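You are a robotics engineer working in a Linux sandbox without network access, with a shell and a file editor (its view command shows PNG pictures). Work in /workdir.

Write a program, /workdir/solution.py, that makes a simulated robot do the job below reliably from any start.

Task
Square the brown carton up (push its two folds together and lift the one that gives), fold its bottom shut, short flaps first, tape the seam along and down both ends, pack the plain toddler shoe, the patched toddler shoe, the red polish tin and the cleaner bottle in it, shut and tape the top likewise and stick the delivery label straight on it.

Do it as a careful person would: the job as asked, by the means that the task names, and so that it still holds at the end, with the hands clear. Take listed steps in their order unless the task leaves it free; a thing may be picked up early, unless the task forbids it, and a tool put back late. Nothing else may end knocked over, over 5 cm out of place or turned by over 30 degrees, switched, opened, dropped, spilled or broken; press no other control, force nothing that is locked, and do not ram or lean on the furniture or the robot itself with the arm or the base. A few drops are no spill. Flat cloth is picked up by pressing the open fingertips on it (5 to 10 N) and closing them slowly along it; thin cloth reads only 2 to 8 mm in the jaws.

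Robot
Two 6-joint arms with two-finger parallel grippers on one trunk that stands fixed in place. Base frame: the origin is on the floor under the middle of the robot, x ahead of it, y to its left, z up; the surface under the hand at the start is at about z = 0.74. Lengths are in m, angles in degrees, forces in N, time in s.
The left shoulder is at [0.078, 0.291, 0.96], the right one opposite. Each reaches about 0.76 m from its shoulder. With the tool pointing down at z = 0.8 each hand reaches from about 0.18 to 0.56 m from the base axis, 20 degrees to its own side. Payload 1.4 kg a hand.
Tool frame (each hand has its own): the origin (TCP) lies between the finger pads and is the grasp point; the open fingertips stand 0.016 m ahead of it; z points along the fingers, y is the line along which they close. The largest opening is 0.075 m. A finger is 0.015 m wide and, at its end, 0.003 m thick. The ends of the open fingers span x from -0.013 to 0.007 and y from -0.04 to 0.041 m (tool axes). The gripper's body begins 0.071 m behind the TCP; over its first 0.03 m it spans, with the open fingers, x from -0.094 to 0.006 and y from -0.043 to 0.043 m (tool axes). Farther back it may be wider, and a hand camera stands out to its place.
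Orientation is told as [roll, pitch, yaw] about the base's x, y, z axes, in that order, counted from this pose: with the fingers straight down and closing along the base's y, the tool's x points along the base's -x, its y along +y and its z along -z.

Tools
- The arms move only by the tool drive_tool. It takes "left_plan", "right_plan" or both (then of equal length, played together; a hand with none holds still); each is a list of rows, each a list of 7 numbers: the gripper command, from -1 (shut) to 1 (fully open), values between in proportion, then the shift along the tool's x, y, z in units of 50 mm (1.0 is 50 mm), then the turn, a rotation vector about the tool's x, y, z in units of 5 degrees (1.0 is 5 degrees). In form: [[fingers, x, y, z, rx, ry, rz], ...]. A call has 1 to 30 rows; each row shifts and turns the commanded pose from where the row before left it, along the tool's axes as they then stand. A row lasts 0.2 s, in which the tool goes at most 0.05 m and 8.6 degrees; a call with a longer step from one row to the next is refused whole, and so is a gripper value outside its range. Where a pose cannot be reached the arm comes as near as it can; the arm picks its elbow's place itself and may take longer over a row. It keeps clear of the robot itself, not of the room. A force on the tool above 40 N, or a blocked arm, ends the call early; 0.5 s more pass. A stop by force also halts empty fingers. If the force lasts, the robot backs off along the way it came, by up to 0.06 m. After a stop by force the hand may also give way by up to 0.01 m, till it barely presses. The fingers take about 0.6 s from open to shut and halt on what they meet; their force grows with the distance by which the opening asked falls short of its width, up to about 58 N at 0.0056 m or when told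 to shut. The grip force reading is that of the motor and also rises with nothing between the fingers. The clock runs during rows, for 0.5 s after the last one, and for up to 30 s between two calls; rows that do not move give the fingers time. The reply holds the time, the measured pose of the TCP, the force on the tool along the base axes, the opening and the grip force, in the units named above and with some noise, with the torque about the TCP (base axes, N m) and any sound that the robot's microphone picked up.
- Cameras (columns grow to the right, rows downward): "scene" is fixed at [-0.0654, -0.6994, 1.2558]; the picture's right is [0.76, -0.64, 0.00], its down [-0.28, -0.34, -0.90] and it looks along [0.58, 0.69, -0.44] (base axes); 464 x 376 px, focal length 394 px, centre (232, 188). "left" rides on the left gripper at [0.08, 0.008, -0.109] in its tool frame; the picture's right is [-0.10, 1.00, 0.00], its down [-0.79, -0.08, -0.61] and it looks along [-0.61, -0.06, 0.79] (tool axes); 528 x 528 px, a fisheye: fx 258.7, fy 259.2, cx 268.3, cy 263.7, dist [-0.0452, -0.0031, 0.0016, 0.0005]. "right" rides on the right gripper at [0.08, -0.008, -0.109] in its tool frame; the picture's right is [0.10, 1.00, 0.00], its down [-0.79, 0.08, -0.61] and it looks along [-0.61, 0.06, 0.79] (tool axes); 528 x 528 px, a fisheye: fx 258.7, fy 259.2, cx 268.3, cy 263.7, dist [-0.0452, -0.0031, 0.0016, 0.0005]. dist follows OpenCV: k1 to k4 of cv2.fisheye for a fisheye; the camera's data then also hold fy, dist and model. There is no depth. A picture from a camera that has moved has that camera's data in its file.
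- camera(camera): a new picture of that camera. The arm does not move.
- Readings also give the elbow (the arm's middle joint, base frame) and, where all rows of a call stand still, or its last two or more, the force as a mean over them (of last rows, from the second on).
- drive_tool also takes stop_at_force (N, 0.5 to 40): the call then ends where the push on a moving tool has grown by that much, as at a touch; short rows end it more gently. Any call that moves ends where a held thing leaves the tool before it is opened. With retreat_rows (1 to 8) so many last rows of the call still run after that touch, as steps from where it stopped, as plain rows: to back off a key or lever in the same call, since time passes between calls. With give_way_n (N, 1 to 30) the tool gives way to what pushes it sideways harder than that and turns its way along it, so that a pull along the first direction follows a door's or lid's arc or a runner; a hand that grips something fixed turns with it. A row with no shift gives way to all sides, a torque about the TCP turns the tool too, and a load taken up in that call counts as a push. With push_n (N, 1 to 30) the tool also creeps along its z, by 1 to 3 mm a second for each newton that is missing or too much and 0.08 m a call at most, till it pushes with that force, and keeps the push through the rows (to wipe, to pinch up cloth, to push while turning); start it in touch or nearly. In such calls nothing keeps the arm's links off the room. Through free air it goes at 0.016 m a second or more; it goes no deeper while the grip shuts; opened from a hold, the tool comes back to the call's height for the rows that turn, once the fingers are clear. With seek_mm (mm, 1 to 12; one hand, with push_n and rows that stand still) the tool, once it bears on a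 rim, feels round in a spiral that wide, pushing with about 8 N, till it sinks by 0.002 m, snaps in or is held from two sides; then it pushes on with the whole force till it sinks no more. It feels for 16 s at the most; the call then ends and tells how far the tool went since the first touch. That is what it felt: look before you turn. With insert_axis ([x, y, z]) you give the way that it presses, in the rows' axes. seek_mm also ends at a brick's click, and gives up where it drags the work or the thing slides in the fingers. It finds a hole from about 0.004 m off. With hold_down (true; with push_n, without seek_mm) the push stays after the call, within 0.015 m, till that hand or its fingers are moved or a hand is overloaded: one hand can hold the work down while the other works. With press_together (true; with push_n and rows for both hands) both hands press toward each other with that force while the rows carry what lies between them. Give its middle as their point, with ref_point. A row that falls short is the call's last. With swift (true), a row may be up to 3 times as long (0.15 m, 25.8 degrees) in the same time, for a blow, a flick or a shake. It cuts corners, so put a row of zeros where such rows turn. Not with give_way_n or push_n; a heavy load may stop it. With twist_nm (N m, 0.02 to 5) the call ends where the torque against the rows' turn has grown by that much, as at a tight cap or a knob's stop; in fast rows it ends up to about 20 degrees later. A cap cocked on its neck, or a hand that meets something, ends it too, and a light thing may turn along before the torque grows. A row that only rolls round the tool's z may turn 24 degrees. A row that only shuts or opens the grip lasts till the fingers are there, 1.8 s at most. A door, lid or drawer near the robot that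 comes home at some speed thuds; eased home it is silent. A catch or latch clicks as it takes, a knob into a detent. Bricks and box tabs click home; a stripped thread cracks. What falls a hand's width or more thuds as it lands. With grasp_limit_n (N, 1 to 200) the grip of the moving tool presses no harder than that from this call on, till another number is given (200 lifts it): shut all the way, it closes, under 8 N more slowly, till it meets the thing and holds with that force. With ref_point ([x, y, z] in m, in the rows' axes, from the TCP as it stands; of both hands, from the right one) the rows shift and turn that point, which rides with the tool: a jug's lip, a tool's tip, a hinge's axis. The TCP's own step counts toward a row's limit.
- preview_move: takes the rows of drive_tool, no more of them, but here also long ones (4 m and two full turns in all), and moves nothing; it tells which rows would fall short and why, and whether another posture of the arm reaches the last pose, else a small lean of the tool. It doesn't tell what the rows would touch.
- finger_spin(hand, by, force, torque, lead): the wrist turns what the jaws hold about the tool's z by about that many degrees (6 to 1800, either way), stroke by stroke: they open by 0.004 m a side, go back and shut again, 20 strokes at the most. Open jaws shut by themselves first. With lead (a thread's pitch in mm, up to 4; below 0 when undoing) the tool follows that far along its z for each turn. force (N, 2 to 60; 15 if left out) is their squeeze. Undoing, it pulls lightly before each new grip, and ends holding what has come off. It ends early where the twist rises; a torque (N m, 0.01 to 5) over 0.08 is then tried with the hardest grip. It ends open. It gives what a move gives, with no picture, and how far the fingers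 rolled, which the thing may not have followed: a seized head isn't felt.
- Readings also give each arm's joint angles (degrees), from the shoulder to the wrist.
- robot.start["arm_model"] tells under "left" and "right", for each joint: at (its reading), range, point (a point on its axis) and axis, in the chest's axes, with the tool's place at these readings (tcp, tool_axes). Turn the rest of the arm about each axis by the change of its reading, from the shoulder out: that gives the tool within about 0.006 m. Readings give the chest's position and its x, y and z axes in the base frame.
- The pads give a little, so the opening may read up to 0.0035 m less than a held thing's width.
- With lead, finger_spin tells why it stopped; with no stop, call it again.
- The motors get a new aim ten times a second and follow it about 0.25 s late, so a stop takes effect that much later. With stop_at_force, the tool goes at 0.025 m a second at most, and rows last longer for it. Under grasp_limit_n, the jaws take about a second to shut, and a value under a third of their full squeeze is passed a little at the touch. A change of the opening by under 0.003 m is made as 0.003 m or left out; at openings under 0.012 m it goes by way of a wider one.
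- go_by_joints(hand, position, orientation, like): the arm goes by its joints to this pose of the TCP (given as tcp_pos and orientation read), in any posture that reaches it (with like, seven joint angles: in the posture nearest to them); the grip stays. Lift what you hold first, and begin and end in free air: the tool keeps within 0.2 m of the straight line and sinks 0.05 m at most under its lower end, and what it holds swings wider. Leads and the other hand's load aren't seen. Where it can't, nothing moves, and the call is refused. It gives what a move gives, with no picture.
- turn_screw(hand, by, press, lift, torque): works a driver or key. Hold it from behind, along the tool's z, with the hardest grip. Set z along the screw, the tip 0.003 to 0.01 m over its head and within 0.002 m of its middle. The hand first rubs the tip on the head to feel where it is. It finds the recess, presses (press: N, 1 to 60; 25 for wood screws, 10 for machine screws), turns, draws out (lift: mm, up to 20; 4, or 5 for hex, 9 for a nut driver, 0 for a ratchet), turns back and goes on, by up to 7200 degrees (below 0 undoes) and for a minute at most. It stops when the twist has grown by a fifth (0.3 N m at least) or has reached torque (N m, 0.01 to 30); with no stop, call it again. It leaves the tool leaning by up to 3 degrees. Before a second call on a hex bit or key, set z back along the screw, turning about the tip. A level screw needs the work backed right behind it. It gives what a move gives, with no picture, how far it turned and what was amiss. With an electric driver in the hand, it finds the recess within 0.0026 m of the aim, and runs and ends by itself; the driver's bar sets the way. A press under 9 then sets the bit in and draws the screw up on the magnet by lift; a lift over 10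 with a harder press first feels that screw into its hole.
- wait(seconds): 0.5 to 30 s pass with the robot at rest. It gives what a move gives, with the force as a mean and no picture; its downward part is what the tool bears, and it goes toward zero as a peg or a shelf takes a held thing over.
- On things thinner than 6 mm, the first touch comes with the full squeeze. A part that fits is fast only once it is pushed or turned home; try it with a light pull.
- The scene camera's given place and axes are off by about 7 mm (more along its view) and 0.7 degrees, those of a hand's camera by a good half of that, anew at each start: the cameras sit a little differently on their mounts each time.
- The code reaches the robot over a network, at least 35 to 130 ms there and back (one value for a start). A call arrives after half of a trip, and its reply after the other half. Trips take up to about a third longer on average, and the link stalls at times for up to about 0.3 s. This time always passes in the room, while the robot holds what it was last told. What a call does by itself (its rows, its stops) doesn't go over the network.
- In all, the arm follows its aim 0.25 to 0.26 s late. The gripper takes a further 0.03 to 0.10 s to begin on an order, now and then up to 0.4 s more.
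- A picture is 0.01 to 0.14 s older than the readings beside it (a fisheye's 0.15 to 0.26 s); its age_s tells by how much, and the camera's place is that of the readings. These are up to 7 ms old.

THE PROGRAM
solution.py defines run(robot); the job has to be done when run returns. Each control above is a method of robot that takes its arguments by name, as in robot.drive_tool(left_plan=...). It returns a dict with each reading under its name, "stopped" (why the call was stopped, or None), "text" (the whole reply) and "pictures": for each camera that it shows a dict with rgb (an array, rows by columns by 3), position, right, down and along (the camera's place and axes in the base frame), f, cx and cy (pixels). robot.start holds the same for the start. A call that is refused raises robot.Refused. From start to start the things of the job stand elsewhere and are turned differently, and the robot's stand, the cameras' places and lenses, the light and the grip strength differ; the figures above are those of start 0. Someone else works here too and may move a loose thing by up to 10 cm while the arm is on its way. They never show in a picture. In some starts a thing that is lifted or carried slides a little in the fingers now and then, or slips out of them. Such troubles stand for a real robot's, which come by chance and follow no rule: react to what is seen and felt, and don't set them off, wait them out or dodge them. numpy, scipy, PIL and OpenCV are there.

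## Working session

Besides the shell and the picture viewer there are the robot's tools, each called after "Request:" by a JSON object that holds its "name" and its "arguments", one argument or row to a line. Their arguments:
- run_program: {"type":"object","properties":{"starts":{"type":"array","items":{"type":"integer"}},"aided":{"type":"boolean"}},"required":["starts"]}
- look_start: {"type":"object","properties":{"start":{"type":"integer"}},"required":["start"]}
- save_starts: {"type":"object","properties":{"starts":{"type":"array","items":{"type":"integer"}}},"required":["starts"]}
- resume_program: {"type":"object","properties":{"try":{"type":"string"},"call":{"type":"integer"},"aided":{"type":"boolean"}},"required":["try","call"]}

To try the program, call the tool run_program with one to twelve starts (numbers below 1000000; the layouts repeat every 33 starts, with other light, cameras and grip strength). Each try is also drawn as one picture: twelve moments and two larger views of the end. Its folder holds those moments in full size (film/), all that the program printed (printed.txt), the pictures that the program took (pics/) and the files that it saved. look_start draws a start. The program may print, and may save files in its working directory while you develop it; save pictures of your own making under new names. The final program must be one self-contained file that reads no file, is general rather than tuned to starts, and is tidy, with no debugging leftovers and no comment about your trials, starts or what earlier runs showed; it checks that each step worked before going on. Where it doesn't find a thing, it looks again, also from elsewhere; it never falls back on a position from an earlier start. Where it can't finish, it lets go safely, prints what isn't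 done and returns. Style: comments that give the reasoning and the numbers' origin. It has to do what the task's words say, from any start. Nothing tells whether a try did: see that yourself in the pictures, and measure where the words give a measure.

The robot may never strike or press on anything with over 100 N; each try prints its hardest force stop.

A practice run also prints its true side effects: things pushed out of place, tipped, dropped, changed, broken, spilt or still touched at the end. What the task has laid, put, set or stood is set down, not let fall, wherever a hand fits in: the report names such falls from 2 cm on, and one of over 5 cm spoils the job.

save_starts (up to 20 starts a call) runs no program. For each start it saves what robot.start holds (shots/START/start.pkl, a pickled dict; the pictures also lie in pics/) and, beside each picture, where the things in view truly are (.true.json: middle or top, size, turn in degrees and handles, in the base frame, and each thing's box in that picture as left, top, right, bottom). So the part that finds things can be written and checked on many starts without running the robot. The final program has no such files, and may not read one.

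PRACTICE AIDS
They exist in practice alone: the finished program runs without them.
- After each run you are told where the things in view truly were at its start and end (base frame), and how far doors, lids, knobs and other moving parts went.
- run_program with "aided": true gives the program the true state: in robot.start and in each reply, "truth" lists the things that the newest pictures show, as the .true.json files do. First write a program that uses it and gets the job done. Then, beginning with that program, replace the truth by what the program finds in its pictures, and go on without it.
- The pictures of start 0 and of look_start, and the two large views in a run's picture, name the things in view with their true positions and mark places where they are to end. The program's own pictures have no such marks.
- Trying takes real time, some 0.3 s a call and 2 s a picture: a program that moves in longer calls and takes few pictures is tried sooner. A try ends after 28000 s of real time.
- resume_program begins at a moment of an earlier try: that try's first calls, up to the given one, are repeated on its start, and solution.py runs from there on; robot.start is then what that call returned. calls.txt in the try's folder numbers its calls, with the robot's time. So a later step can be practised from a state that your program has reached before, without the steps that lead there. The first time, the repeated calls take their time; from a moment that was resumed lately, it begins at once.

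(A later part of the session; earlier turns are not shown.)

```bash
cd /workdir && cat fin/j_seal.py fin/k_job.py
```

```text
def on_flap(hinge, inward, r, angle, radius, gap, corner, push):
    """The hand with axes r and a fingertip's corner on the outer face of a flap that is folded in by an angle."""
    c, s = cs(angle)
    out = UP * s - inward * c
    return tipped(hinge + radius * (UP * c + inward * s) + (0.004 + gap) * out, r, corner).pressing(-push * out)


def flap_angle(rig, hand, corner, hinge, inward):
    """The angle of the flap under the fingertip."""
    arm = rig.pose(hand).at(corner) - hinge
    return math.degrees(math.atan2(arm @ inward, arm[2])) + 3


def fold_short(scene):
    """Both short flaps at once, so that the pushes cancel. They spring back by 60 degrees, so they are taken to 150."""
    rig, carton = scene.rig, scene.carton
    box = carton.frame()
    inward = {h: -SIDE[h] * box.r[:, 0] for h in HANDS}
    hinge = {h: box.at((LONG * SIDE[h], -0.008, carton.below + WALL - 0.004)) for h in HANDS}

    def finger(h, skew, angle, push=0.0):
        # The ramp of the fingers bears down on the flap's edge: a level push would shear the carton flat.
        lean = np.interp(angle, (0, 15, 30, 60, 90, 120, 135, 150, 165), (12, 14, 18, 27, 30, 27, 23, 17, 8))
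        ahead = np.interp(angle, (30, 60, 90, 150), (40, 33, 24, 18))
        along = -(UP * cs(ahead)[0] + box.r[:, 1] * cs(ahead)[1]) * cs(lean)[0] + inward[h] * cs(lean)[1]
        corner = RAMP_END + (EDGE_END - RAMP_END) * np.interp(angle, (100, 125), (0, 1))
        return on_flap(hinge[h], inward[h], tool_axes(along, -inward[h]) @ rot_z(skew), angle, np.interp(angle, (90, 120), (0.064, 0.058)),
                       np.interp(angle, (0, 15, 30), (0.01, 0.006, 0)), corner, push)

    def fold(*steps, speed=0.03):
        rig.move(speed=speed, rest=2, **{h: [finger(h, skew[h], *step) for step in steps] for h in HANDS})
        angles = [flap_angle(rig, h, EDGE_END, hinge[h], inward[h]) for h in HANDS]
        watch(np.round(angles))  # dev
        return np.mean(angles)

    skew = {h: best((0, 10, 20, 30, -10), lambda k: 0.3 + margin(h, *(finger(h, k, a) for a in (0, 60, 90, 150))) / 16, "reach the short flaps")
            for h in HANDS}
    rig.fingers(left=0, right=0)
    rig.approach(**{h: finger(h, skew[h], 0).shifted(-0.03 * inward[h] + 0.01 * UP) for h in HANDS})
    rig.settle(*HANDS)
    for steps in (((0, 0), (15, 0), (30, 1)), ((45, 2),), ((60, 3),), ((75, 3), (90, 3)), ((105, 3), (120, 3)), ((135, 3), (145, 3))):
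        aim, reached = steps[-1][0], fold(*steps)
        if reached < aim - 20:
            raise Trouble("the short flaps jam")
    while reached < 147.5 and aim < 160:
        aim += np.clip(149 - reached, 2, 6)
        reached = fold((aim, 3))
    rig.wait(15)  # the creases creep, which is worth another 10 degrees
    fold(*((angle,) for angle in (135, 120, 105, 90, 70)), speed=0.06)
    rig.move(speed=0.06, **{h: finger(h, skew[h], 45).shifted(0.065 * UP - 0.05 * inward[h]) for h in HANDS})
    scene.set_carton(Carton(carton.place, False, carton.lower, HALF_SHUT))
    rig.park("left")
    scene.locate_carton("right")
    if reached < 140:
        raise Trouble("the short flaps have not gone in")


def holding(box, top, up=0.0, push=0.0):
    """The open left hand across the seam, a finger on each long flap."""
    return (box @ tipped(vec(0.015, 0, top + up), leaning(180, 48), EDGE_END)).pressing(-push * UP)


def fold_long(scene):
    """Folds both long flaps down and leaves the left hand holding them, for they would spring back by 45 degrees.

    The two pushes lie in one line and the right hand is open, with two points on its flap: else the carton spins.
    """
    rig, carton = scene.rig, scene.carton
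    box, top = carton.frame(), carton.below + WALL + 0.002
    s, f = box.r[:, 0], box.r[:, 1]
    axes = {"left": box.r @ rot(vec(1, 0, 0), 12) @ leaning(180, 56), "right": box.r @ leaning(-90, 46)}
    corner = {"left": EDGE_END, "right": RAMP_END}

    def hinge(h, angle):
        return box.at((np.interp(angle, (60, 90), (0, 0.015 if h == "left" else -0.03)), -SHORT * SIDE[h], top - 0.002))

    def finger(h, angle, push=0.0, gap=0.0):
        return on_flap(hinge(h, angle), f * SIDE[h], axes[h], angle, 0.064, np.interp(angle, (0, 30, 90), (0.004, 0.001, -0.002)) + gap, corner[h], push)

    log("   long margins", {h: [round(margin(h, finger(h, a))) for a in (0, 45, 90)] for h in HANDS})
    rig.fingers(left=0, right=0.07)
    rig.approach(**{h: finger(h, 0, gap=0.03) for h in HANDS})
    rig.move(speed=0.08, **{h: finger(h, 0, gap=0.012) for h in HANDS})
    rig.settle(*HANDS)
    rig.move(speed=0.03, **{h: [finger(h, 0), finger(h, 4, 2)] for h in HANDS})
    # A fingertip that sinks has less lever, and pushes the carton away: each is led by what it lags behind its path.
    lead = {h: np.zeros(3) for h in HANDS}
    for angle, push, keep_lead in ((10, 4, 1), (16, 6, 1), (22, 6, 1), (28, 6, 1), (35, 6, 1), (43, 6, 1), (52, 6, 0.9), (63, 6, 0.7), (76, 6, 0.5), (90, 7, 0)):
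        rig.move(speed=0.03, rest=1, **{h: finger(h, angle, push).shifted(keep_lead * lead[h]) for h in HANDS})
        for h in HANDS:
            lag = finger(h, angle).at(corner[h]) - rig.pose(h).at(corner[h])
            lead[h] = np.clip(keep_lead * lead[h] + 0.9 * lag, -0.025, 0.025)
        angles = [flap_angle(rig, h, corner[h], hinge(h, 90), f * SIDE[h]) for h in HANDS]
        log("   angles", angle, np.round(angles), *(np.round(1000 * lead[h] @ box.r) for h in HANDS), tips(box, **corner))
    if max(abs(angle - 88) for angle in angles) > 11:
        raise Trouble("the long flaps have not gone down")
    rig.grip["right"] = -1.0
    rig.move(speed=0.04, right=finger("right", 90, 7).shifted(-0.03 * s))
    for share in (0, 0.33, 0.66, 1):  # one left finger stays on its flap while the other crosses the seam
        rig.grip["left"] = 0.062 * share / 0.0375 - 1
        rig.move(speed=0.05, left=holding(box, top, 0.003, 4).shifted(-0.031 * (1 - share) * f))
    rig.move(speed=0.04, rest=2, left=holding(box, top, 0, 16))
    rig.move(speed=0.06, right=finger("right", 90, gap=0.03).shifted(-0.04 * s))
    scene.hold = box
    scene.set_carton(Carton(carton.place, False, carton.lower, SHUT))
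    if abs(box.local(scene.locate_carton("right").frame().p)[1]) > 0.02:
        raise Trouble("the carton has slid away under the holding hand")


def tape(scene):
    """One stroke of the gun: up the right end, along the seam, down the left end, and a tilt that cuts the tape.

    The tape sticks under 4 N or more, with a rip for each 2 cm; the carton slides at a third of what holds it down.
    The corners are felt for: there the soft wrist lets the roller swing round the edge.
    """
    rig, box, top = scene.rig, scene.carton.frame(), scene.carton.height() - 0.0005
    grip = take(scene, "right", "gun", lambda at: GUN_WORK)
    s, end = box.r[:, 0], OUTSIDE[0] + ROLLER_RADIUS

    def gun(along, up, slope, ahead=0.0, down=0.0):
        """The roller's place from the top's middle, the handle's slope over the way ahead, and the push."""
        nose, back = -(s * cs(slope)[0] + UP * cs(slope)[1]), UP * cs(slope)[0] - s * cs(slope)[1]
        frame = tipped(box.at((along, 0, top + up)), np.column_stack([nose, back, cross(nose, back)]), ROLLER)
        return (frame @ grip.pose).pressing(ahead * s - down * UP)

    def roll(*steps):
        rig.move(speed=0.025, spin=15, rest=1, right=[gun(*step) for step in steps])
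        at = box.local((rig.pose("right") @ grip.pose.inverse()).at(ROLLER)) - top * UP
        log("   R", np.round(np.multiply(steps[-1][:2], 1000)).astype(int).tolist(), steps[-1][2:], "->", np.round(1000 * at).astype(int).tolist(), dict(rig.heard))
        return at[0], at[2]

    def aside(up, push=0.0):
        """The shut left fingers on the far flap, beside the gun's track: they keep the carton from sliding."""
        return (box @ tipped(vec(0.06, -0.06, top + up), leaning(135, 64) @ rot_z(-30), EDGE_END)).pressing(-push * UP)

    rig.travel("right", gun(-end - 0.035, -0.05, 102), speed=0.15)
    rig.settle("right")
    rig.move(left=holding(scene.hold, top, 0, 25))
    rig.heard.clear()
    near, up = roll((-end, -0.05, 102), (-end, -0.05, 102, 2.5))
    if max(abs(near + end), abs(roll((near, -0.05, 102, 6))[0] + end)) > 0.016:
        raise Trouble("the carton does not stand firm against the roller")
    roll((near, -0.024, 102, 6, -1))
    for rise in np.arange(-0.018, 0.03, 0.005):
        along, lid = roll((near, rise, 102, 5, -1))
        if along > near + 0.018:
            break
    near_leg = rig.heard["rip"]
    along, lid = roll((near + 0.02, lid, 100, 0.5, 8), (near + 0.03, lid, 97, 1, 9), (near + 0.045, lid, 92, 1, 9))
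    log(true_box(box))
    # The roller keeps the flaps shut now, and the left hand gets out of its way.
    rig.move(speed=0.06, left=[holding(scene.hold, top, 0, 6), holding(scene.hold, top, 0.025)])
    rig.fingers(left=0)
    rig.move(speed=0.06, left=[aside(0.025), aside(0), aside(0, 20)])
    far = near + 2 * end
    along, lid = roll((-0.05, lid, 78, 1, 9), (0.03, lid, 62, 1, 9), (far - 0.045, lid, 48, 1, 8))
    for beyond in np.arange(-0.035, 0.04, 0.005):
        along, up = roll((far + beyond, lid, 45, 1, 7))
        if up < lid - 0.006:
            break
    seam, low = rig.heard["rip"] - near_leg, lid - 0.064
    far, up = roll((along, lid - 0.018, 38), (along, lid - 0.02, 36, -2))
    roll((far, lid - 0.02, 35, -6.5))
    roll((far, low, 35, -6.5, 1))
    whole = min(near_leg, rig.heard["rip"] - near_leg - seam) >= 2 and seam >= 10 and not rig.heard["snap"]
    roll((far, low, 42, -5), (far, low, 54, -5))  # the blade meets the tape at 50 degrees
    roll((far, low, 50), (far + 0.037, low + 0.005, 50))
    log("   tape", near_leg, seam, dict(rig.heard), whole, true_box(box))
    rig.move(speed=0.06, left=[aside(0), aside(0.03)])
    rig.park("left")
    set_down(scene, "right", scene.rest)
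    if not whole:
        raise Trouble("the strip of tape is not whole")


def label_axes(pitch, skew, side):
    """In the label's frame: jaws above and below it, pointing along it and down by `pitch`, the camera to one side."""
    return rot(vec(0, 1, 0), pitch) @ rot_z(skew) @ tool_axes(vec(1, 0, 0), vec(0, side, 0))


def see_label(scene, frame):
    """How the label lies in the plane of a frame, as seen by the right camera; None where it isn't there."""
    def model(x):
        return placed_looks(LABEL.looks, frame @ Pose((x[0], x[1], -FEEDER_TOP), rot_z(x[2])))

    pictures = []
    for picture in itertools.islice(scene.views("right", frame.p, 0.24, 72), 3):
        pictures.append(picture)
        x, agrees = fit(pictures, model, (0, 0, 0), (0.012, 0.012, 8), scene.on_table)
        keep("held label", pictures, frame, x)  # dev
        log("   see label", x.round(3), "q%.2f" % agrees)
        if agrees > LABEL.sure:
            return Pose((x[0], x[1], 0), rot_z(x[2]))
    return None


def stick_label(scene):
    """The left hand draws the label by its free end and lays it on the near flap; the right one presses it on."""
    rig = scene.rig
    end = vec(-0.039, 0, 0)  # the fingertips' place on the label, 18 mm in from its end
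    laying = ((-0.036, 0.1, 15), (-0.032, 0.06, 14), (-0.034, 0.04, 14), (-0.038, 0.025, 16), (-0.039, 0.015, 22))

    def flap():
        return scene.carton.frame() @ Pose((0, 0.043, scene.carton.height()), rot_z(180))

    def drawing(pitch, skew, side):
        pinch = tipped(end + FEEDER_TOP * UP, label_axes(pitch, skew, side))
        return [feeder @ pinch.shifted(vec(x, 0, z)) for x, z in ((-0.033, 0), (0, 0), (-0.015, 0.005), (-0.03, 0.03), (-0.04, 0.08))]

    def laid(at, option, steps=laying):
        return [at @ tipped(vec(x, 0, up), label_axes(pitch, *option[1:])) for x, up, pitch in steps]

    def presser(x, y, up=0.0, push=0.0):
        return (goal @ tipped(vec(x, y, up), leaning(132, 36), EDGE_END)).pressing(-push * UP)

    rig.park("left")
    scene.locate_carton("right")
    rig.park("right")
    feeder = scene.locate("label", "left")
    rig.fingers(left=0.024, right=0)
    for _ in range(4):
        # The label is stiff: jaws that slope by over 30 degrees would lever it against the feeder.
        how = best(itertools.product((22, 30), (0, -10, 10, -20, 20, -30, 30, 45, -45), (1, -1)),
                   lambda k: min(rig.ease("left", drawing(*k), 0.024, "label"), margin("left", *laid(flap(), k)) / 8), "reach the label")
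        way = drawing(*how)
        rig.travel("left", way[0])
        rig.settle("left")
        feeder = scene.locate("label", "left", [scene.look("left")])
        if np.linalg.norm(drawing(*how)[0].p - way[0].p) < 0.012:
            break
    else:
        raise Trouble("the label's feeder does not stay in one place")
    rig.move(speed=0.04, left=way[1])
    rig.settle("left")
    rig.fingers(rows=6, left=0)
    rig.move(speed=0.04, left=way[2:])
    in_hand = tipped(end, label_axes(-13, *how[1:])).inverse()  # it droops
    rig.load["left"] = Load(placed(in_hand, block_balls(Pose((0, 0, 0)), (0.057, 0.038, 0.015))))
    rig.travel("left", laid(flap(), how)[0], speed=0.15)
    rig.move(speed=0.05, left=laid(flap(), how)[1])
    rig.settle("left")
    rig.load["left"] = NO_LOAD
    slipped = see_label(scene, rig.pose("left") @ in_hand)
    if slipped is None:
        raise Trouble("the label is not in the fingers")
    goal = flap()
    rig.move(speed=0.03, rest=2, left=laid(goal @ slipped.inverse(), how)[1:])
    rig.travel("right", presser(0.045, 0, 0.03))
    rig.move(speed=0.04, right=[presser(0.045, 0), presser(0.045, 0, 0, 6), presser(0.02, 0, 0, 6)])
    rig.fingers(left=0.016)
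    rig.move(speed=0.04, left=laid(goal @ slipped.inverse(), how, ((-0.07, 0.015, 22), (-0.12, 0.04, 22))))
    rig.move(speed=0.05, right=[presser(0.02, 0), presser(0.02, 0, 0.02)])
    rig.park("left")
    for x, y in itertools.product((0.045, 0.0, -0.025, -0.047), (0, 0.027, -0.027)):  # dabs: a stroke would drag the carton along
        rig.move(speed=0.06, right=[presser(x, y, 0.02), presser(x, y), presser(x, y, 0, 6), presser(x, y), presser(x, y, 0.02)])
    lies = see_label(scene, goal)
    log("   label", peek("label", goal))
    if lies is None or abs(heading(lies.r[:, 0])) > 8:
        raise Trouble("the label does not lie straight on the carton")


def put_gun_back(scene):
    if np.linalg.norm(level(*scene.places["gun"]).p - scene.home.p) > 0.01 or abs(wrap(scene.places["gun"][2] - heading(scene.home.r[:, 0]))) > 5:
        scene.rig.park("left")
        carry(scene, "right", "gun", list(places_near(scene.home, 0.01, 0.01, (0, -8, 8))))


# Each step: what it does, the function and its further arguments, and how many steps to go back if it fails.
STEPS = (("look round", (Scene.survey,), 0),
         ("put the tape gun aside", (put_gun_aside,), 0),
         ("put the goods aside", (put_goods_aside,), 0),
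         ("slide the flat carton into reach", (slide_flat,), 0),
         ("square the carton up", (square_up,), 1),
         ("stand it bottom up", (stand_up, FIRST_STAND), 0),
         ("fold the short bottom flaps", (fold_short,), 0),
         ("bring it between the hands", (shift, SEALING), 0),
         ("fold the long bottom flaps", (fold_long,), 0),
         ("tape the bottom", (tape,), 1),
         ("tip the carton over", (tip_over,), 0),
         ("stand it upright", (stand_up, PACKING), 0),
         *((f"pack the {name}", (pack, name), 0) for name in GOODS),
         ("bring the carton between the hands", (shift, SEALING), 0),
         ("fold the short top flaps", (fold_short,), 0),
         ("set it straight again", (shift, SEALING), 0),
         ("fold the long top flaps", (fold_long,), 0),
         ("tape the top", (tape,), 1),
         ("stick the label on", (stick_label,), 0),
         ("put the tape gun back", (put_gun_back,), 0),
         ("take the hands away", (lambda scene: scene.rig.park(*HANDS),), 0))


def let_go(scene):
    """After a setback: puts down what is held, draws the hands back and parks them."""
    rig = scene.rig
    for h in HANDS:
        rig.load[h] = rig.load[h] if scene.held[h] else NO_LOAD
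    if not any(scene.held.values()):
        rig.fingers(**{h: max(rig.opening(h) + 0.012, 0.02) for h in HANDS})
    rig.move(speed=0.05, **{h: clear_of(rig.pose(h), 0.03) for h in HANDS})
    rig.park(*HANDS)


def run(robot):
    robot = spied(robot)  # dev
    scene, done, setbacks = Scene(Rig(robot)), 0, collections.Counter()
    done = resumed(scene)  # dev
    while done < len(STEPS):
        what, (step, *arguments), back = STEPS[done]
        if checkpoint(scene, done): return  # dev
        try:
            step(scene, *arguments)
            done += 1
        except (Trouble, robot.Refused) as trouble:
            print(f"Trying to {what}: {trouble}")
            if halted(scene, trouble): return  # dev
            setbacks[done] += 1
            let_go(scene)
            if setbacks[done] > 2:
                print("Not done:", "; ".join(what for what, _, _ in STEPS[done:]))
                return
            done -= back
```

```bash
cd /workdir && cat fin/i_carton.py
```

```text
# Where the work is done: x, y and turn, and how far from the table's edge and right end it has to be at least. These
# places lie where both arms reach; they were found by a search over the arms' joint ranges.
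SQUARING = (0.43, -0.285, -90, 0.07, 0.51)
FIRST_STAND = (0.385, -0.18, 108, 0.10)
SEALING = (0.42, -0.11, None, 0.11)
TIPPING = (0.30, -0.15, 88, 0.02)
PACKING = (0.39, -0.29, 98, 0.10)
RELAY = (0.42, -0.06, 45, 0.06)
GUN_REST = (0.32, -0.66, 25)
# In the flat carton's frame: its left fold, the crease at which the lower short wall begins, and its right fold.
LEFT_FOLD, LOWER_CREASE, RIGHT_FOLD = vec(-0.205, 0, 0), vec(0.035, 0, 0), vec(0.205, 0, 0)
TIP_EDGE = FINGERTIP + vec(0, 0.003, 0)  # of the shut right fingers, on their left side


def sliding(start, end):
    return [start.toward(end, share) for share in np.linspace(0, 1, 6)]


def fold_axes(lean, ahead):
    """In the flat carton's frame: the back of the shut fingers toward a fold, pointing to the right by `lean`."""
    return rot(vec(0, 1, 0), -lean) @ leaning(90, ahead)


def backstop(flat, ahead, out=0.0, up=0.0):
    """The left fingertips on the table at the left fold; they lean away, so that the rising wall has room."""
    return flat @ tipped(LEFT_FOLD + vec(-out, 0, up + 0.0017), fold_axes(35, ahead))


def backstop_lean(scene, flat, *but):
    return best((0, 10, 20, -10, 30), lambda k: scene.rig.ease("left", [backstop(flat, k, 0.014, up) for up in (0.004, 0.06)], 0, "carton", *but),
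                "reach the left fold")


def work_room(scene):
    """The room that the carton's squaring and sealing take, as balls."""
    flat = scene.spot(*SQUARING)
    poses = [backstop(flat, backstop_lean(scene, flat, "gun", *GOODS), 0.014, up) for up in (0, 0.06)]
    blocks = [(at @ Pose((0, 0, 0.007)), vec(0.207, 0.141, 0.007)) for at in sliding(level(*scene.places["carton"]), flat)[1:]]
    blocks += [(flat @ Pose(LEFT_FOLD, rot(vec(0, 1, 0), -135)) @ Pose((0.085, 0, 0)), vec(0.085, 0.141, 0.012)),  # the over-folded wall
               (flat @ Pose(RIGHT_FOLD + vec(0.03, 0, 0.05)), vec(0.025, 0.07, 0.05))]  # the right fingers
    blocks += [(scene.spot(*spot) @ Pose((0, 0, 0.02)), vec(0.14, 0.105, 0.02)) for spot in (FIRST_STAND, SEALING, PACKING)]
    return np.vstack([hand_balls("left", pose, 0) for pose in poses] + [block_balls(*block) for block in blocks])


def in_the_way(name, at, room, gap):
    return min(gap_to_block(room, *block) for block in bulk_blocks(THINGS[name], at)) < gap


def put_gun_aside(scene):
    """The gun has to leave the carton's room, and to lie so that the hand can take it for taping."""
    room = work_room(scene)
    scene.home = level(*scene.places["gun"]) if scene.home is None else scene.home

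    def suits(at, slack):
        return (grip_ease(scene, "right", "gun", at, GUN_WORK) > 0.6 + 15 * slack and not in_the_way("gun", at, room, 0.012 + slack)
                and fits(scene, "gun", at, 0.008 + slack))

    if not suits(level(*scene.places["gun"]), 0):
        places = (at for slack in (0.014, 0.005) for at in places_near(level(*GUN_REST), 0.18, 0.02, range(-30, 31, 10)) if suits(at, slack))
        carry(scene, "right", "gun", list(itertools.islice(places, 10)))
    scene.rest = level(*scene.places["gun"])
    scene.rig.park("right")


def put_goods_aside(scene):
    room = work_room(scene)
    for name in GOODS:
        at = level(*scene.places[name])
        if in_the_way(name, at, room, 0.012):
            turns = range(-90, 91, 30) if "shoe" in name else (0,)
            places = (to for to in places_near(at, 0.4, 0.025, turns)
                      if math.dist(to.p[:2], arm_base("left")[:2]) < 0.56 and fits(scene, name, to, 0.03) and not in_the_way(name, to, room, 0.025))
            carry(scene, "left", name, list(itertools.islice(places, 40)))
    scene.rig.park("left")


def slide_flat(scene):
    """Drags the flat carton to its place under both hands' fingertips; only the pads' corners have any friction."""
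    rig, to = scene.rig, scene.spot(*SQUARING)
    for _ in range(4):
        flat = scene.locate("carton", "right")
        if np.linalg.norm(flat.p - to.p) < 0.015 and abs(heading(to.r.T @ flat.r[:, 0])) < 5:
            return
        way = sliding(flat, to)

        def finger(h, at, lean, up=0.0):
            place = at.at((-0.155 if h == "left" else 0.12, 0, 0.008 + up))
            return tipped(place, leaning(heading(place - arm_base(h)), lean), EDGE_END)

        lean = {h: best((25, 35, 45, 50, 15), lambda k: rig.ease(h, [finger(h, at, k) for at in way], 0, "carton"), "reach the flat carton")
                for h in HANDS}
        rig.fingers(left=0, right=0)
        rig.approach(**{h: finger(h, flat, lean[h], 0.04) for h in HANDS})
        rig.settle(*HANDS)
        rig.move(speed=0.05, **{h: [finger(h, flat, lean[h]), finger(h, flat, lean[h]).pressing(-6 * UP)] for h in HANDS})
        # The soft wrists trail by the drag, some 3 N each, so they are led by that.
        drag = {h: 2.5 * unit(finger(h, to, 0).p - finger(h, flat, 0).p) for h in HANDS}
        rig.move(speed=0.04, rest=2, **{h: [finger(h, at, lean[h]).pressing(drag[h] - 6 * UP) for at in way[1:]] for h in HANDS})
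        rig.move(speed=0.06, **{h: [finger(h, to, lean[h]), finger(h, to, lean[h], 0.05)] for h in HANDS})
        scene.put("carton", (*to.p[:2], heading(to.r[:, 0])))
        rig.park("left")
    raise Trouble("the flat carton does not follow the fingers")


def feel_table(rig, hand):
    """Tells the slanting fingertips, 12 mm above the table, to go 4 mm into it: some 15 N. Returns by how much its
    height was misjudged. A stop on force would not do, for the joints' friction sets that off in free air."""
    start = rig.goal[hand]
    rig.move(speed=0.012, rest=1, **{hand: start.shifted(-0.016 * UP)})
    off = rig.pose(hand).at(FINGERTIP)[2] - start.at(FINGERTIP)[2] + 0.012
    rig.move(speed=0.05, rest=1, **{hand: start})
    log("   table", hand, round(off, 4))
    return np.clip(off, -0.003, 0.003)


def square_up(scene):
    """The left fingertips back the left fold; the right ones push the right fold toward it and lift it."""
    rig, flat = scene.rig, level(*scene.places["carton"])
    ahead = backstop_lean(scene, flat)

    def fold(angle):
        """The right fold's crease when the walls stand at an angle, and the line to it from the left fold."""
        place = LOWER_CREASE + 2 * SHORT * vec(cs(angle)[0], 0, cs(angle)[1])
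        return place + found, unit(place - LEFT_FOLD)

    def on_edge(angle, push=0.0, out=0.0):
        """The fingertips' edge, for they alone have friction, on that crease."""
        place, line = fold(angle)
        r = fold_axes(np.interp(angle, (50, 75), (-25, -10)), 0)
        return (flat @ tipped(place + out * line, r, TIP_EDGE)).pressing(-push * flat.r @ line)

    def on_corner(angle, push=0.0, out=0.0):
        """The fingers' slippery back on the raised fold, 20 mm from their tips; it tapers by 12 degrees. At first it
        pushes toward the left fold, later so steeply that the table's friction alone holds the carton."""
        place, line = fold(angle)
        slope = max(math.degrees(math.asin(line[2])), np.interp(angle, (60, 92, 115, 135), (0, 63, 63, 55)))
        r = fold_axes(slope - 12, np.interp(angle, (20, 80), (0, 18)))
        away = vec(cs(slope)[0], 0, cs(slope)[1])
        return (flat @ tipped(place + (0.011 + out) * away + 0.02 * r[:, 2], r)).pressing(-push * flat.r @ away)

    def behind(push=0.0, out=0.0, up=-0.003):
        return backstop(flat, ahead, out, up + off["left"]).pressing(0.6 * push * flat.r[:, 0])

    def squeeze(finger, *steps):
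        """Returns how far apart the two hands' fingertips are then."""
        rig.move(speed=0.035, rest=3, right=[finger(*step) for step in steps], left=[behind(step[1]) for step in steps])
        watch(steps[-1], round(np.linalg.norm(rig.pose("right").at(FINGERTIP) - rig.pose("left").at(FINGERTIP)), 3))  # dev
        return np.linalg.norm(rig.pose("right").at(FINGERTIP) - rig.pose("left").at(FINGERTIP))

    rig.fingers(left=0, right=0)
    beside = {"left": backstop(flat, ahead, 0.014, 0.012), "right": flat @ tipped(RIGHT_FOLD + vec(0.02, 0, 0.0133), fold_axes(-25, 0))}
    rig.approach(**{h: beside[h].shifted(0.04 * UP) for h in HANDS})
    rig.move(speed=0.06, **beside)
    rig.settle(*HANDS)
    off = {h: feel_table(rig, h) for h in HANDS}
    rig.move(speed=0.03, left=[behind(0, 0.014), behind()])
    # The push has a lever only within 2.5 mm of the crease, which lies 10 mm above the table. The soft wrist
    # lets the tips sink as they meet the fold, so the height is corrected by where they have got to.
    found = (0.008 + off["right"]) * UP
    for _ in range(6):
        rig.move(speed=0.025, rest=1, right=[on_edge(2, 0, 0.006), on_edge(2, 0, -0.018)])
        x, _, z = flat.local(rig.pose("right").at(TIP_EDGE)) - off["right"] * UP
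        log("   edge", round(x, 4), round(z, 4))
        if abs(z - 0.0103) < 0.0013:
            break
        rig.move(speed=0.04, right=on_edge(2, 0, 0.006))
        found = found + (0.0103 - z) * UP
    # Once the carton is off the table, its weight no longer holds it flat, and the folds give at about 12 N.
    rig.move(speed=0.03, right=on_edge(12, 1, -0.018))
    found = vec(x - RIGHT_FOLD[0], 0, 0.004 + off["right"])
    if squeeze(on_edge, (12, 5)) < 0.395:
        raise Trouble("the fingertips have slipped off a fold")
    if squeeze(on_edge, (14, 17), (16, 17), (25, 13), (40, 8), (55, 5), (72, 3)) > 0.36:
        raise Trouble("the folds do not give")
    # That leaves the fold some 5 cm high, for a better hold. The creases keep only about 0.6 of a fold, so the
    # wall is then taken on to its stop at 135 degrees.
    rig.move(speed=0.05, left=behind(), right=[on_edge(65), on_edge(50, 0, 0.01), on_edge(35, 0, 0.03), on_edge(20, 0, 0.035), on_corner(11, 0, 0.025)])
    watch("back")  # dev
    squeeze(on_corner, (11, 0), (20, 6), (35, 5), (50, 4), (60, 3), (76, 2), (84, 2), (92, 2), (95, 2))
    rig.move(speed=0.08, left=[behind(0, 0.03, 0.03), behind(0, 0.11, 0.16)])
    watch(95)  # dev
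    rig.move(speed=0.04, rest=2, right=[on_corner(105, 1.5), on_corner(115, 1.5), on_corner(135, 1.5), on_corner(139, 3)])
    watch(141)  # dev
    rig.wait(12)  # the creases creep, which is worth 15 degrees
    rig.move(speed=0.05, right=[on_corner(angle) for angle in (135, 115, 105, 92)] + [on_corner(88, 0, 0.015), on_corner(88, 0, 0.04)])
    watch("end")  # dev
    middle = flat.at((LEFT_FOLD + LOWER_CREASE) / 2)
    scene.set_carton(Carton((*middle[:2], heading(-flat.r[:, 0])), True, OPEN, OPEN))
    rig.park("left")
    if abs(scene.locate_carton("right", shear_step=4).shear) > 20:
        raise Trouble("the carton has not stayed square")


def stand_up(scene, spot):
    """Stands the lying carton on its far end: the right hand pinches the upper flap at the near end and lifts it."""
    rig, carton, to = scene.rig, scene.carton, scene.spot(*spot)
    tube = Pose(carton.walls().p, rot_z(carton.place[2] - 90))  # x runs away from the robot
    edge = vec(carton.below, 0, -OUTSIDE[1])  # that it rolls on
    start, end = Pose(tube.at(edge), tube.r), to @ Pose((0, OUTSIDE[1], 0), rot_z(-90))

    def pinch(skew, angle, share=1.0, lift=0.0, bend=0.0):
        at = start.toward(end, share).shifted(lift * UP) @ Pose((0, 0, 0), rot(vec(0, 1, 0), angle)) @ Pose(-edge)
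        jaws = Pose((0.014 - FLAP, 0, 0), tool_axes(vec(cs(skew)[0], cs(skew)[1], 0), vec(0, -1, 0)))
        bent, straight = (at @ Pose((-WALL, 0, SHORT + 0.002), rot(vec(0, 1, 0), b)) @ jaws for b in (bend, 0))
        return bent if 0 < angle < 70 else Pose(straight.p, bent.r)

    # It hangs from the flap at 56 degrees, and is carried so. The flap's bend, which springs back, spares the wrist.
    way = ((0, 0, 0, 15), (8, 0, 0, 15), (25, 0.2, 0, 15), (42, 0.55, 0.005, 10), (56, 0.9, 0.015, 3), (56, 1, 0.015, 0),
           (58, 1, 0, 0), (70, 1, 0, -4), (80, 1, 0, -9), (90, 1, 0, -18))
    skew = best((-8, 0, 8, -16, 16), lambda k: 0.5 + margin("right", *(pinch(k, *step) for step in way)) / 16, "stand the carton up")
    way, away = [pinch(skew, *step) for step in way], pinch(skew, 90, 1, 0, -32) @ Pose((0, 0, -0.045))
    rig.fingers(right=0.05)
    rig.travel("right", way[0] @ Pose((0, 0, -0.045)))
    rig.settle("right")
    rig.move(speed=0.06, right=way[0])
    rig.fingers(rows=4, right=0)
    check_flap(rig)
    rig.load["right"] = Load(weight=1.3)
    rig.move(speed=0.08, spin=25, rest=1, right=way[1:-2])
    rig.load["right"] = NO_LOAD
    rig.fingers(right=0.012)  # past its balance it settles by itself, between loose fingers
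    rig.move(speed=0.06, spin=25, rest=1, right=way[-2:])
    rig.fingers(right=0.04)
    rig.move(speed=0.08, right=away)
    scene.set_carton(Carton((*to.p[:2], heading(to.r[:, 0])), False, carton.lower, carton.upper))
    scene.locate_carton("right", shear_step=3 * (carton.lower == OPEN))


def check_flap(rig):
    if not 0.001 < rig.opening("right") < 0.008:
        raise Trouble("the flap is not between the fingers")


def shift(scene, spot):
    """Moves the standing carton by its near long flap."""
    rig, to = scene.rig, scene.spot(*spot)
    for _ in range(3):
        carton = scene.carton
        box = carton.frame()
        if np.linalg.norm(box.p - to.p) < 0.012 and abs(heading(to.r.T @ box.r[:, 0])) < 4:
            return

        def pinch(at, lean, up=0.0):
            # Higher up, the wrist can't point straight down.
            return at @ Pose((0, SHORT + 0.001, carton.height() - 0.023 + up), rot(vec(1, 0, 0), -250 * up) @ leaning(180, lean))

        lean = best((0, 10, 20, 30, -10, 40), lambda k: 0.5 + margin("right", pinch(box, k), pinch(to, k)) / 10,
                    "reach the near flap")
        rig.fingers(right=0.05)
        rig.travel("right", pinch(box, lean, 0.05))
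        rig.move(speed=0.08, right=pinch(box, lean))
        rig.settle("right")
        rig.fingers(rows=4, right=0)
        check_flap(rig)
        rig.move(speed=0.05, spin=20, right=[pinch(at, lean, 0.005) for at in sliding(box, to)])
        rig.settle("right")
        rig.move(speed=0.05, right=pinch(to, lean))
        rig.fingers(right=0.04)
        rig.move(speed=0.08, right=pinch(to, lean, 0.05))
        scene.set_carton(carton.at((*to.p[:2], heading(to.r[:, 0]))))
        scene.locate_carton("right")


def tip_over(scene):
    """Lays the standing carton down, its open end toward the robot.

    Each hand's pads straddle an end wall's upper edge near the front, and make a pivot that it swings on.
    """
    rig, carton, edge = scene.rig, scene.locate_carton("right"), scene.spot(*TIPPING)
    far, high = OUTSIDE[1] + 0.066, carton.height() - 0.022  # the pivot, from the edge that the carton rolls on

    def pivot(angle):
        # Lifted, it hangs at 58 degrees; till then it is free to be carried to where it is to lie.
        c, s = cs(max(angle, 50))
        at = (carton.frame() @ Pose((0, 0.066, 0))).toward(edge @ Pose((0, far * c - high * s, 0)), min(angle / 45, 1))
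        return at.shifted((high * cs(angle)[0] + far * cs(angle)[1] + np.interp(angle, (0, 45, 55), (0, 0.008, 0))) * UP)

    def pad(h, at, ahead, gap=0.0, push=0.0):
        inward = -SIDE[h] * at.r[:, 0]
        along = inward * (0.85 if h == "left" else 0.75) - UP - at.r[:, 1] * ahead
        r = rot_z(-0.35 * (heading(at.r[:, 0]) - 90)) @ tool_axes(along, at.r[:, 1])
        corner = max((vec(x, -0.0375 * np.sign(r[:, 1] @ inward), 0.016) for x in (-0.008, 0.001)), key=lambda c: r @ c @ inward)
        return tipped(at.p - inward * (OUTSIDE[0] + gap), r, corner).pressing(push * inward)

    way = [pivot(angle) for angle in (0, 10, 20, 30, 40, 45, 50, 55, 62, 70, 80, 90)]
    ahead = {h: best(options, lambda k: 0.3 + margin(h, *(pad(h, at, k) for at in way)) / 10, "reach the carton's ends")
             for h, options in (("left", (0.25, 0.5, 0.75, 0.0)), ("right", (1.0, 0.75, 1.25, 0.5)))}
    rig.fingers(left=0.075, right=0.075)
    rig.approach(**{h: pad(h, way[0], ahead[h], 0.025).shifted(0.015 * UP) for h in HANDS})
    rig.move(speed=0.05, **{h: pad(h, way[0], ahead[h], 0.015) for h in HANDS})
    rig.settle(*HANDS)
    rig.move(speed=0.03, rest=2, **{h: [pad(h, way[0], ahead[h], 0, push) for push in (0, 8)] for h in HANDS})
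    rig.move(speed=0.05, spin=25, rest=2, **{h: [pad(h, at, ahead[h], 0, 8) for at in way[1:]] for h in HANDS})
    rig.move(speed=0.04, **{h: [pad(h, way[-1], ahead[h]), pad(h, way[-1], ahead[h], 0.03).shifted(0.015 * UP)] for h in HANDS})
    middle = edge.at((0, -carton.below - 0.008, 0))
    scene.set_carton(Carton((*middle[:2], heading(edge.r[:, 0])), True, SHUT, OPEN))
    rig.park("left")
    scene.locate_carton("right")
```

```bash
cd /workdir && cat fin/h_goods.py
```

```text
def tipped(place, r, corner=FINGERTIP):
    """The hand's pose with axes r that has a corner of its fingertips at a place."""
    return Pose(place - r @ corner, r)


def leaning(direction, lean):
    """Tool axes: fingers down, their ramp facing a direction, then pointing that way by `lean` degrees."""
    return rot_z(direction) @ rot(vec(0, 1, 0), -lean) @ FINGERS_DOWN


def clear_of(pose, by=0.06):
    """Where the hand comes from, and goes back to."""
    return pose.shifted(by * unit(UP - pose.r[:, 2]))


def best(options, merit, what):
    """The first option of full merit (1), else the best one; it needs more than 0."""
    found, most = None, 0.0
    for option in options:
        value = merit(option)
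        if value > most:
            found, most = option, value
        if most >= 1:
            break
    if found is None:
        raise Trouble(f"no way is found to {what}")
    log("   best", what, found if not isinstance(found, Pose) and len(str(found)) < 60 else "", round(most, 2))
    return found


# How a thing is held: the hand's pose in the thing's frame, the opening to come with, the least and the most
# that the jaws read on it, and their force.
Grip = collections.namedtuple("Grip", "pose opening widths force")
PAD, PAD_TIP = vec(-0.009, 0, 0), vec(-0.003, 0, 0.011)  # the pads' middle, and their end


def shoe_grip(side, ramp, lean):
    """A shoe's sides taper, and it slips from a grip across them. So one finger goes inside and pinches the collar;
    with the hand tilted by 13 degrees, as the collar is, the shoe stays level."""
    tip = vec(-0.043 if ramp == 0 else -0.037, 0.02 * side, 0.02)
    return Grip(tipped(tip, rot(vec(1, 0, 0), 13 * side) @ leaning(ramp, lean)), 0.029, (0.0012, 0.012), 35)


def round_grip(name, direction, lean):
    """Far off, the hand leans so much that its camera nears the table: then it takes the tin with its tips, the bottle by its cap."""
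    if name == "tin":
        height, width, point = (0.02, 0.058, PAD) if lean <= 52 else (0.016, 0.058, PAD_TIP)
    else:
        height, width, point = (0.05 if lean else 0.064, 0.038, PAD) if lean <= 60 else (0.08, 0.024, PAD_TIP)
    return Grip(tipped(height * UP, leaning(direction, lean), point), 0.075, (width - 0.006, width + 0.003), 20)


# The gun is carried with the camera behind it. For taping the camera has to be on the nose's side, and the grip
# near the gun's weight, 4.5 N.
GUN_CARRY = Grip(Pose((0, 0, 0.031), leaning(0, 0)), 0.06, (0.015, 0.026), 200)
GUN_WORK = GUN_CARRY._replace(pose=Pose((0.035, 0, 0.029), leaning(180, 0)))
ROLLER, ROLLER_RADIUS = vec(0.229, -0.033, 0.029), 0.008  # as felt against the carton, with the give of the grip


def all_grips(name):
    """The ways to hold a thing, the steadier ones first."""
    if name == "gun":
        return [GUN_CARRY, GUN_WORK] + [GUN_CARRY._replace(pose=tipped(0.028 * UP, leaning(0, lean), PAD)) for lean in (20, 35, 48)]
    if "shoe" in name:
        return [shoe_grip(side, ramp, lean) for lean in (0, 10, 20, 30) for ramp in (0, 180) for side in (1, -1)]
    leans = (0, 20, 35, 45, 52, 55) if name == "tin" else (0, 20, 35, 45, 52, 60, 68, 75)
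    return [round_grip(name, direction, lean) for lean in leans for direction in range(0, 360, 15 if lean < 50 else 5)]


def grip_ease(scene, hand, name, at, grip):
    pose = at @ grip.pose
    return scene.rig.ease(hand, [pose, clear_of(pose)], grip.opening, name)


def take(scene, hand, name, choose):
    """Grips a thing and lifts it; `choose` gives the grip for the place where it is found. Returns that grip."""
    rig = scene.rig
    at = scene.locate(name, hand)
    for _ in range(5):
        grip = choose(at)
        rig.fingers(**{hand: grip.opening})
        rig.travel(hand, clear_of(at @ grip.pose))
        rig.settle(hand)
        # Someone may have moved it meanwhile: go on only if it is still before the fingers.
        at = scene.locate(name, hand, [scene.look(hand)])
        pose = at @ grip.pose
        if np.linalg.norm(clear_of(pose).p - rig.goal[hand].p) < 0.012 and np.linalg.norm(turn_between(pose.r, rig.goal[hand].r)) < 10:
            break
    else:
        raise Trouble(f"the {name} does not stay in one place")
    rig.move(speed=0.05, rest=1, **{hand: [clear_of(pose), pose]})
    with contextlib.suppress(Trouble):  # the pinch may lever a shoe against the table for a moment; the grip's width decides
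        rig.fingers(rows=7, force=grip.force, **{hand: 0})
    check_grip(rig, hand, name, grip)
    scene.remove(name)
    inverse = grip.pose.inverse()
    rig.load[hand] = Load(placed(inverse, bulk_balls(THINGS[name], Pose((0, 0, 0)))))
    if name == "gun":
        rig.load[hand] = rig.load[hand]._replace(weight=4.5, middle=inverse.at((0.11, 0.015, 0.029)), point=inverse.at(ROLLER))
    scene.held[hand] = (name, grip)
    rig.move(speed=0.06, **{hand: pose.shifted(0.045 * UP)})
    check_grip(rig, hand, name, grip)
    return grip


def check_grip(rig, hand, name, grip):
    if not grip.widths[0] < rig.opening(hand) < grip.widths[1]:
        raise Trouble(f"the {name} is not in the {hand} hand as it should be")


def release(scene, hand, opening):
    scene.rig.load[hand], scene.held[hand] = NO_LOAD, None
    scene.rig.fingers(rows=4, **{hand: opening})


def set_down(scene, hand, to):
    rig, (name, grip) = scene.rig, scene.held[hand]
    pose = to @ grip.pose
    rig.travel(hand, pose.shifted(0.04 * UP), speed=0.15)
    rig.settle(hand)
    check_grip(rig, hand, name, grip)
    rig.move(speed=0.06, **{hand: pose.shifted(0.012 * UP)})
    rig.load[hand] = rig.load[hand]._replace(weight=0.0)  # the table takes it over
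    rig.move(speed=0.03, rest=2, **{hand: pose})
    scene.put(name, (*to.p[:2], heading(to.r[:, 0])))
    release(scene, hand, min(grip.opening, 0.022) if "shoe" in name else grip.opening)
    rig.move(speed=0.08, **{hand: clear_of(pose)})


def fits(scene, name, at, room):
    """Whether a thing can stand there: on the table, and with that much room to the other things."""
    balls = bulk_balls(THINGS[name], at)
    feet = balls[-len(balls) // 2:] if name == "gun" else balls  # the gun's handle may overhang
    return (np.all((feet[:, :2] > (scene.edge + 0.025, scene.ends[0] + 0.025)) & (feet[:, :2] < (scene.back, scene.ends[1] - 0.04)))
            and scene.rig.room(balls, "table", name) > room)


def carry(scene, hand, name, places):
    """Brings a thing to the first of these places that the hand gets to with ease."""
    plan = {}

    def choose(at):
        def merit(grip):
            ease = grip_ease(scene, hand, name, at, grip)
            if ease > 0:
                kind = tuple(np.round(grip.pose.r[2], 3)) if name in ("tin", "bottle") else id(grip)
                if kind not in arrivals:
                    arrivals[kind] = arrival(grip)
                ease = min(ease, arrivals[kind][0])
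            return ease

        def arrival(grip):
            found = (0.0, None)
            for to in places:
                for turn in (0, 25, -25, 50, -50) if name in ("tin", "bottle") else (None,):
                    if turn is not None:  # a round thing may arrive turned any way
                        to = level(*to.p[:2], heading(to.p - arm_base(hand)) + turn - heading(-grip.pose.r[:, 0]))
                    found = max(found, (grip_ease(scene, hand, name, to, grip), to), key=lambda f: f[0])
                    if found[0] >= 1:
                        return found
            return found

        arrivals = {}
        grip = best(all_grips(name), merit, f"carry the {name}")
        plan["to"] = arrival(grip)[1]
        return grip

    take(scene, hand, name, choose)
    set_down(scene, hand, plan["to"])


def places_near(at, reach, step, turns):
    """Places round one, the nearest first; 10 degrees of turn count as 1 cm."""
    steps = np.arange(-reach, reach + 1e-6, step)
    ways = sorted(itertools.product(steps, steps, turns), key=lambda w: math.hypot(w[0], w[1]) + abs(w[2]) / 1000)
    return (level(at.p[0] + x, at.p[1] + y, heading(at.r[:, 0]) + turn) for x, y, turn in ways)


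def lowering(name):
    """How the right hand packs a thing: its grips, its way down in the carton's frame, and the opening that frees it.

    The floor is 228 by 158 mm. The shoes lie along the long walls, the tin at their heels, and the bottle stands
    in the lane between them. The hand is tilted toward the robot so that the wrist's motor clears the far flap.
    """
    def way(r, *steps):
        return [tipped(vec(s, f, z), rot(vec(1, 0, 0), -tilt) @ r) for s, f, z, tilt in steps]

    directions = sorted(range(-180, 180, 15), key=lambda d: abs(d - 20))
    if name == "plain shoe":
        return [shoe_grip(-1, 0, 0)], way(leaning(0, 0), (-0.025, -0.03, 0.255, 24), (-0.005, -0.045, 0.13, 27),
                                          (-0.005, -0.058, 0.05, 27), (-0.005, -0.0645, 0.039, 27)), 0.016
    if name == "patched shoe":
        return [shoe_grip(-1, 0, 0)], way(leaning(0, 0), (-0.025, -0.005, 0.255, 10), (-0.005, 0.008, 0.13, 7),
                                          (-0.005, 0.02, 0.045, 3), (-0.005, 0.026, 0.03, 2)), 0.02
    if name == "tin":
        return [round_grip(name, d, 35) for d in directions], way(leaning(180, 35), (-0.068, 0, 0.24, 7), (-0.068, 0, 0.08, 7),
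                                                                  (-0.072, -0.002, 0.03, 7), (-0.078, -0.002, 0.016, 7)), 0.068
    return [round_grip(name, d, 0) for d in directions], way(leaning(180, 0), (0.004, -0.01, 0.275, 14), (0.004, 0, 0.13, 4),
                                                             (0.004, 0, 0.07, 0), (0.004, 0, 0.057, 0)), 0.052


def pack(scene, name):
    """The left hand can't reach into the carton, nor the right one to the goods: the table between them is the relay."""
    rig, (grips, way, opening) = scene.rig, lowering(name)

    def ease(at):
        return max(grip_ease(scene, "right", name, at, grip) for grip in grips[:7])

    if ease(level(*scene.places[name])) < 0.6:
        rig.park("right")
        turns = (0, -15, 15, -30, 30, 45) if "shoe" in name else (0,)
        relays = (at for at in places_near(scene.spot(*RELAY), 0.06, 0.02, turns) if fits(scene, name, at, 0.02) and ease(at) > 0.8)
        carry(scene, "left", name, list(itertools.islice(relays, 60)))
    rig.park("left")
    box = scene.locate_carton("right").frame()
    grip = take(scene, "right", name, lambda at: best(grips, lambda g: grip_ease(scene, "right", name, at, g), f"grip the {name}"))
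    way = [box @ pose for pose in way]
    rig.travel("right", way[0], speed=0.15)
    rig.settle("right")
    check_grip(rig, "right", name, grip)
    rig.move(speed=0.06, right=way[1:-1])
    rig.move(speed=0.03, rest=1, right=way[-1])
    release(scene, "right", opening)
    rig.move(speed=0.08, right=[way[-1].shifted(-0.025 * way[-1].r[:, 2]), way[1], way[0]])
    log("   packed", peek(name, box))
```

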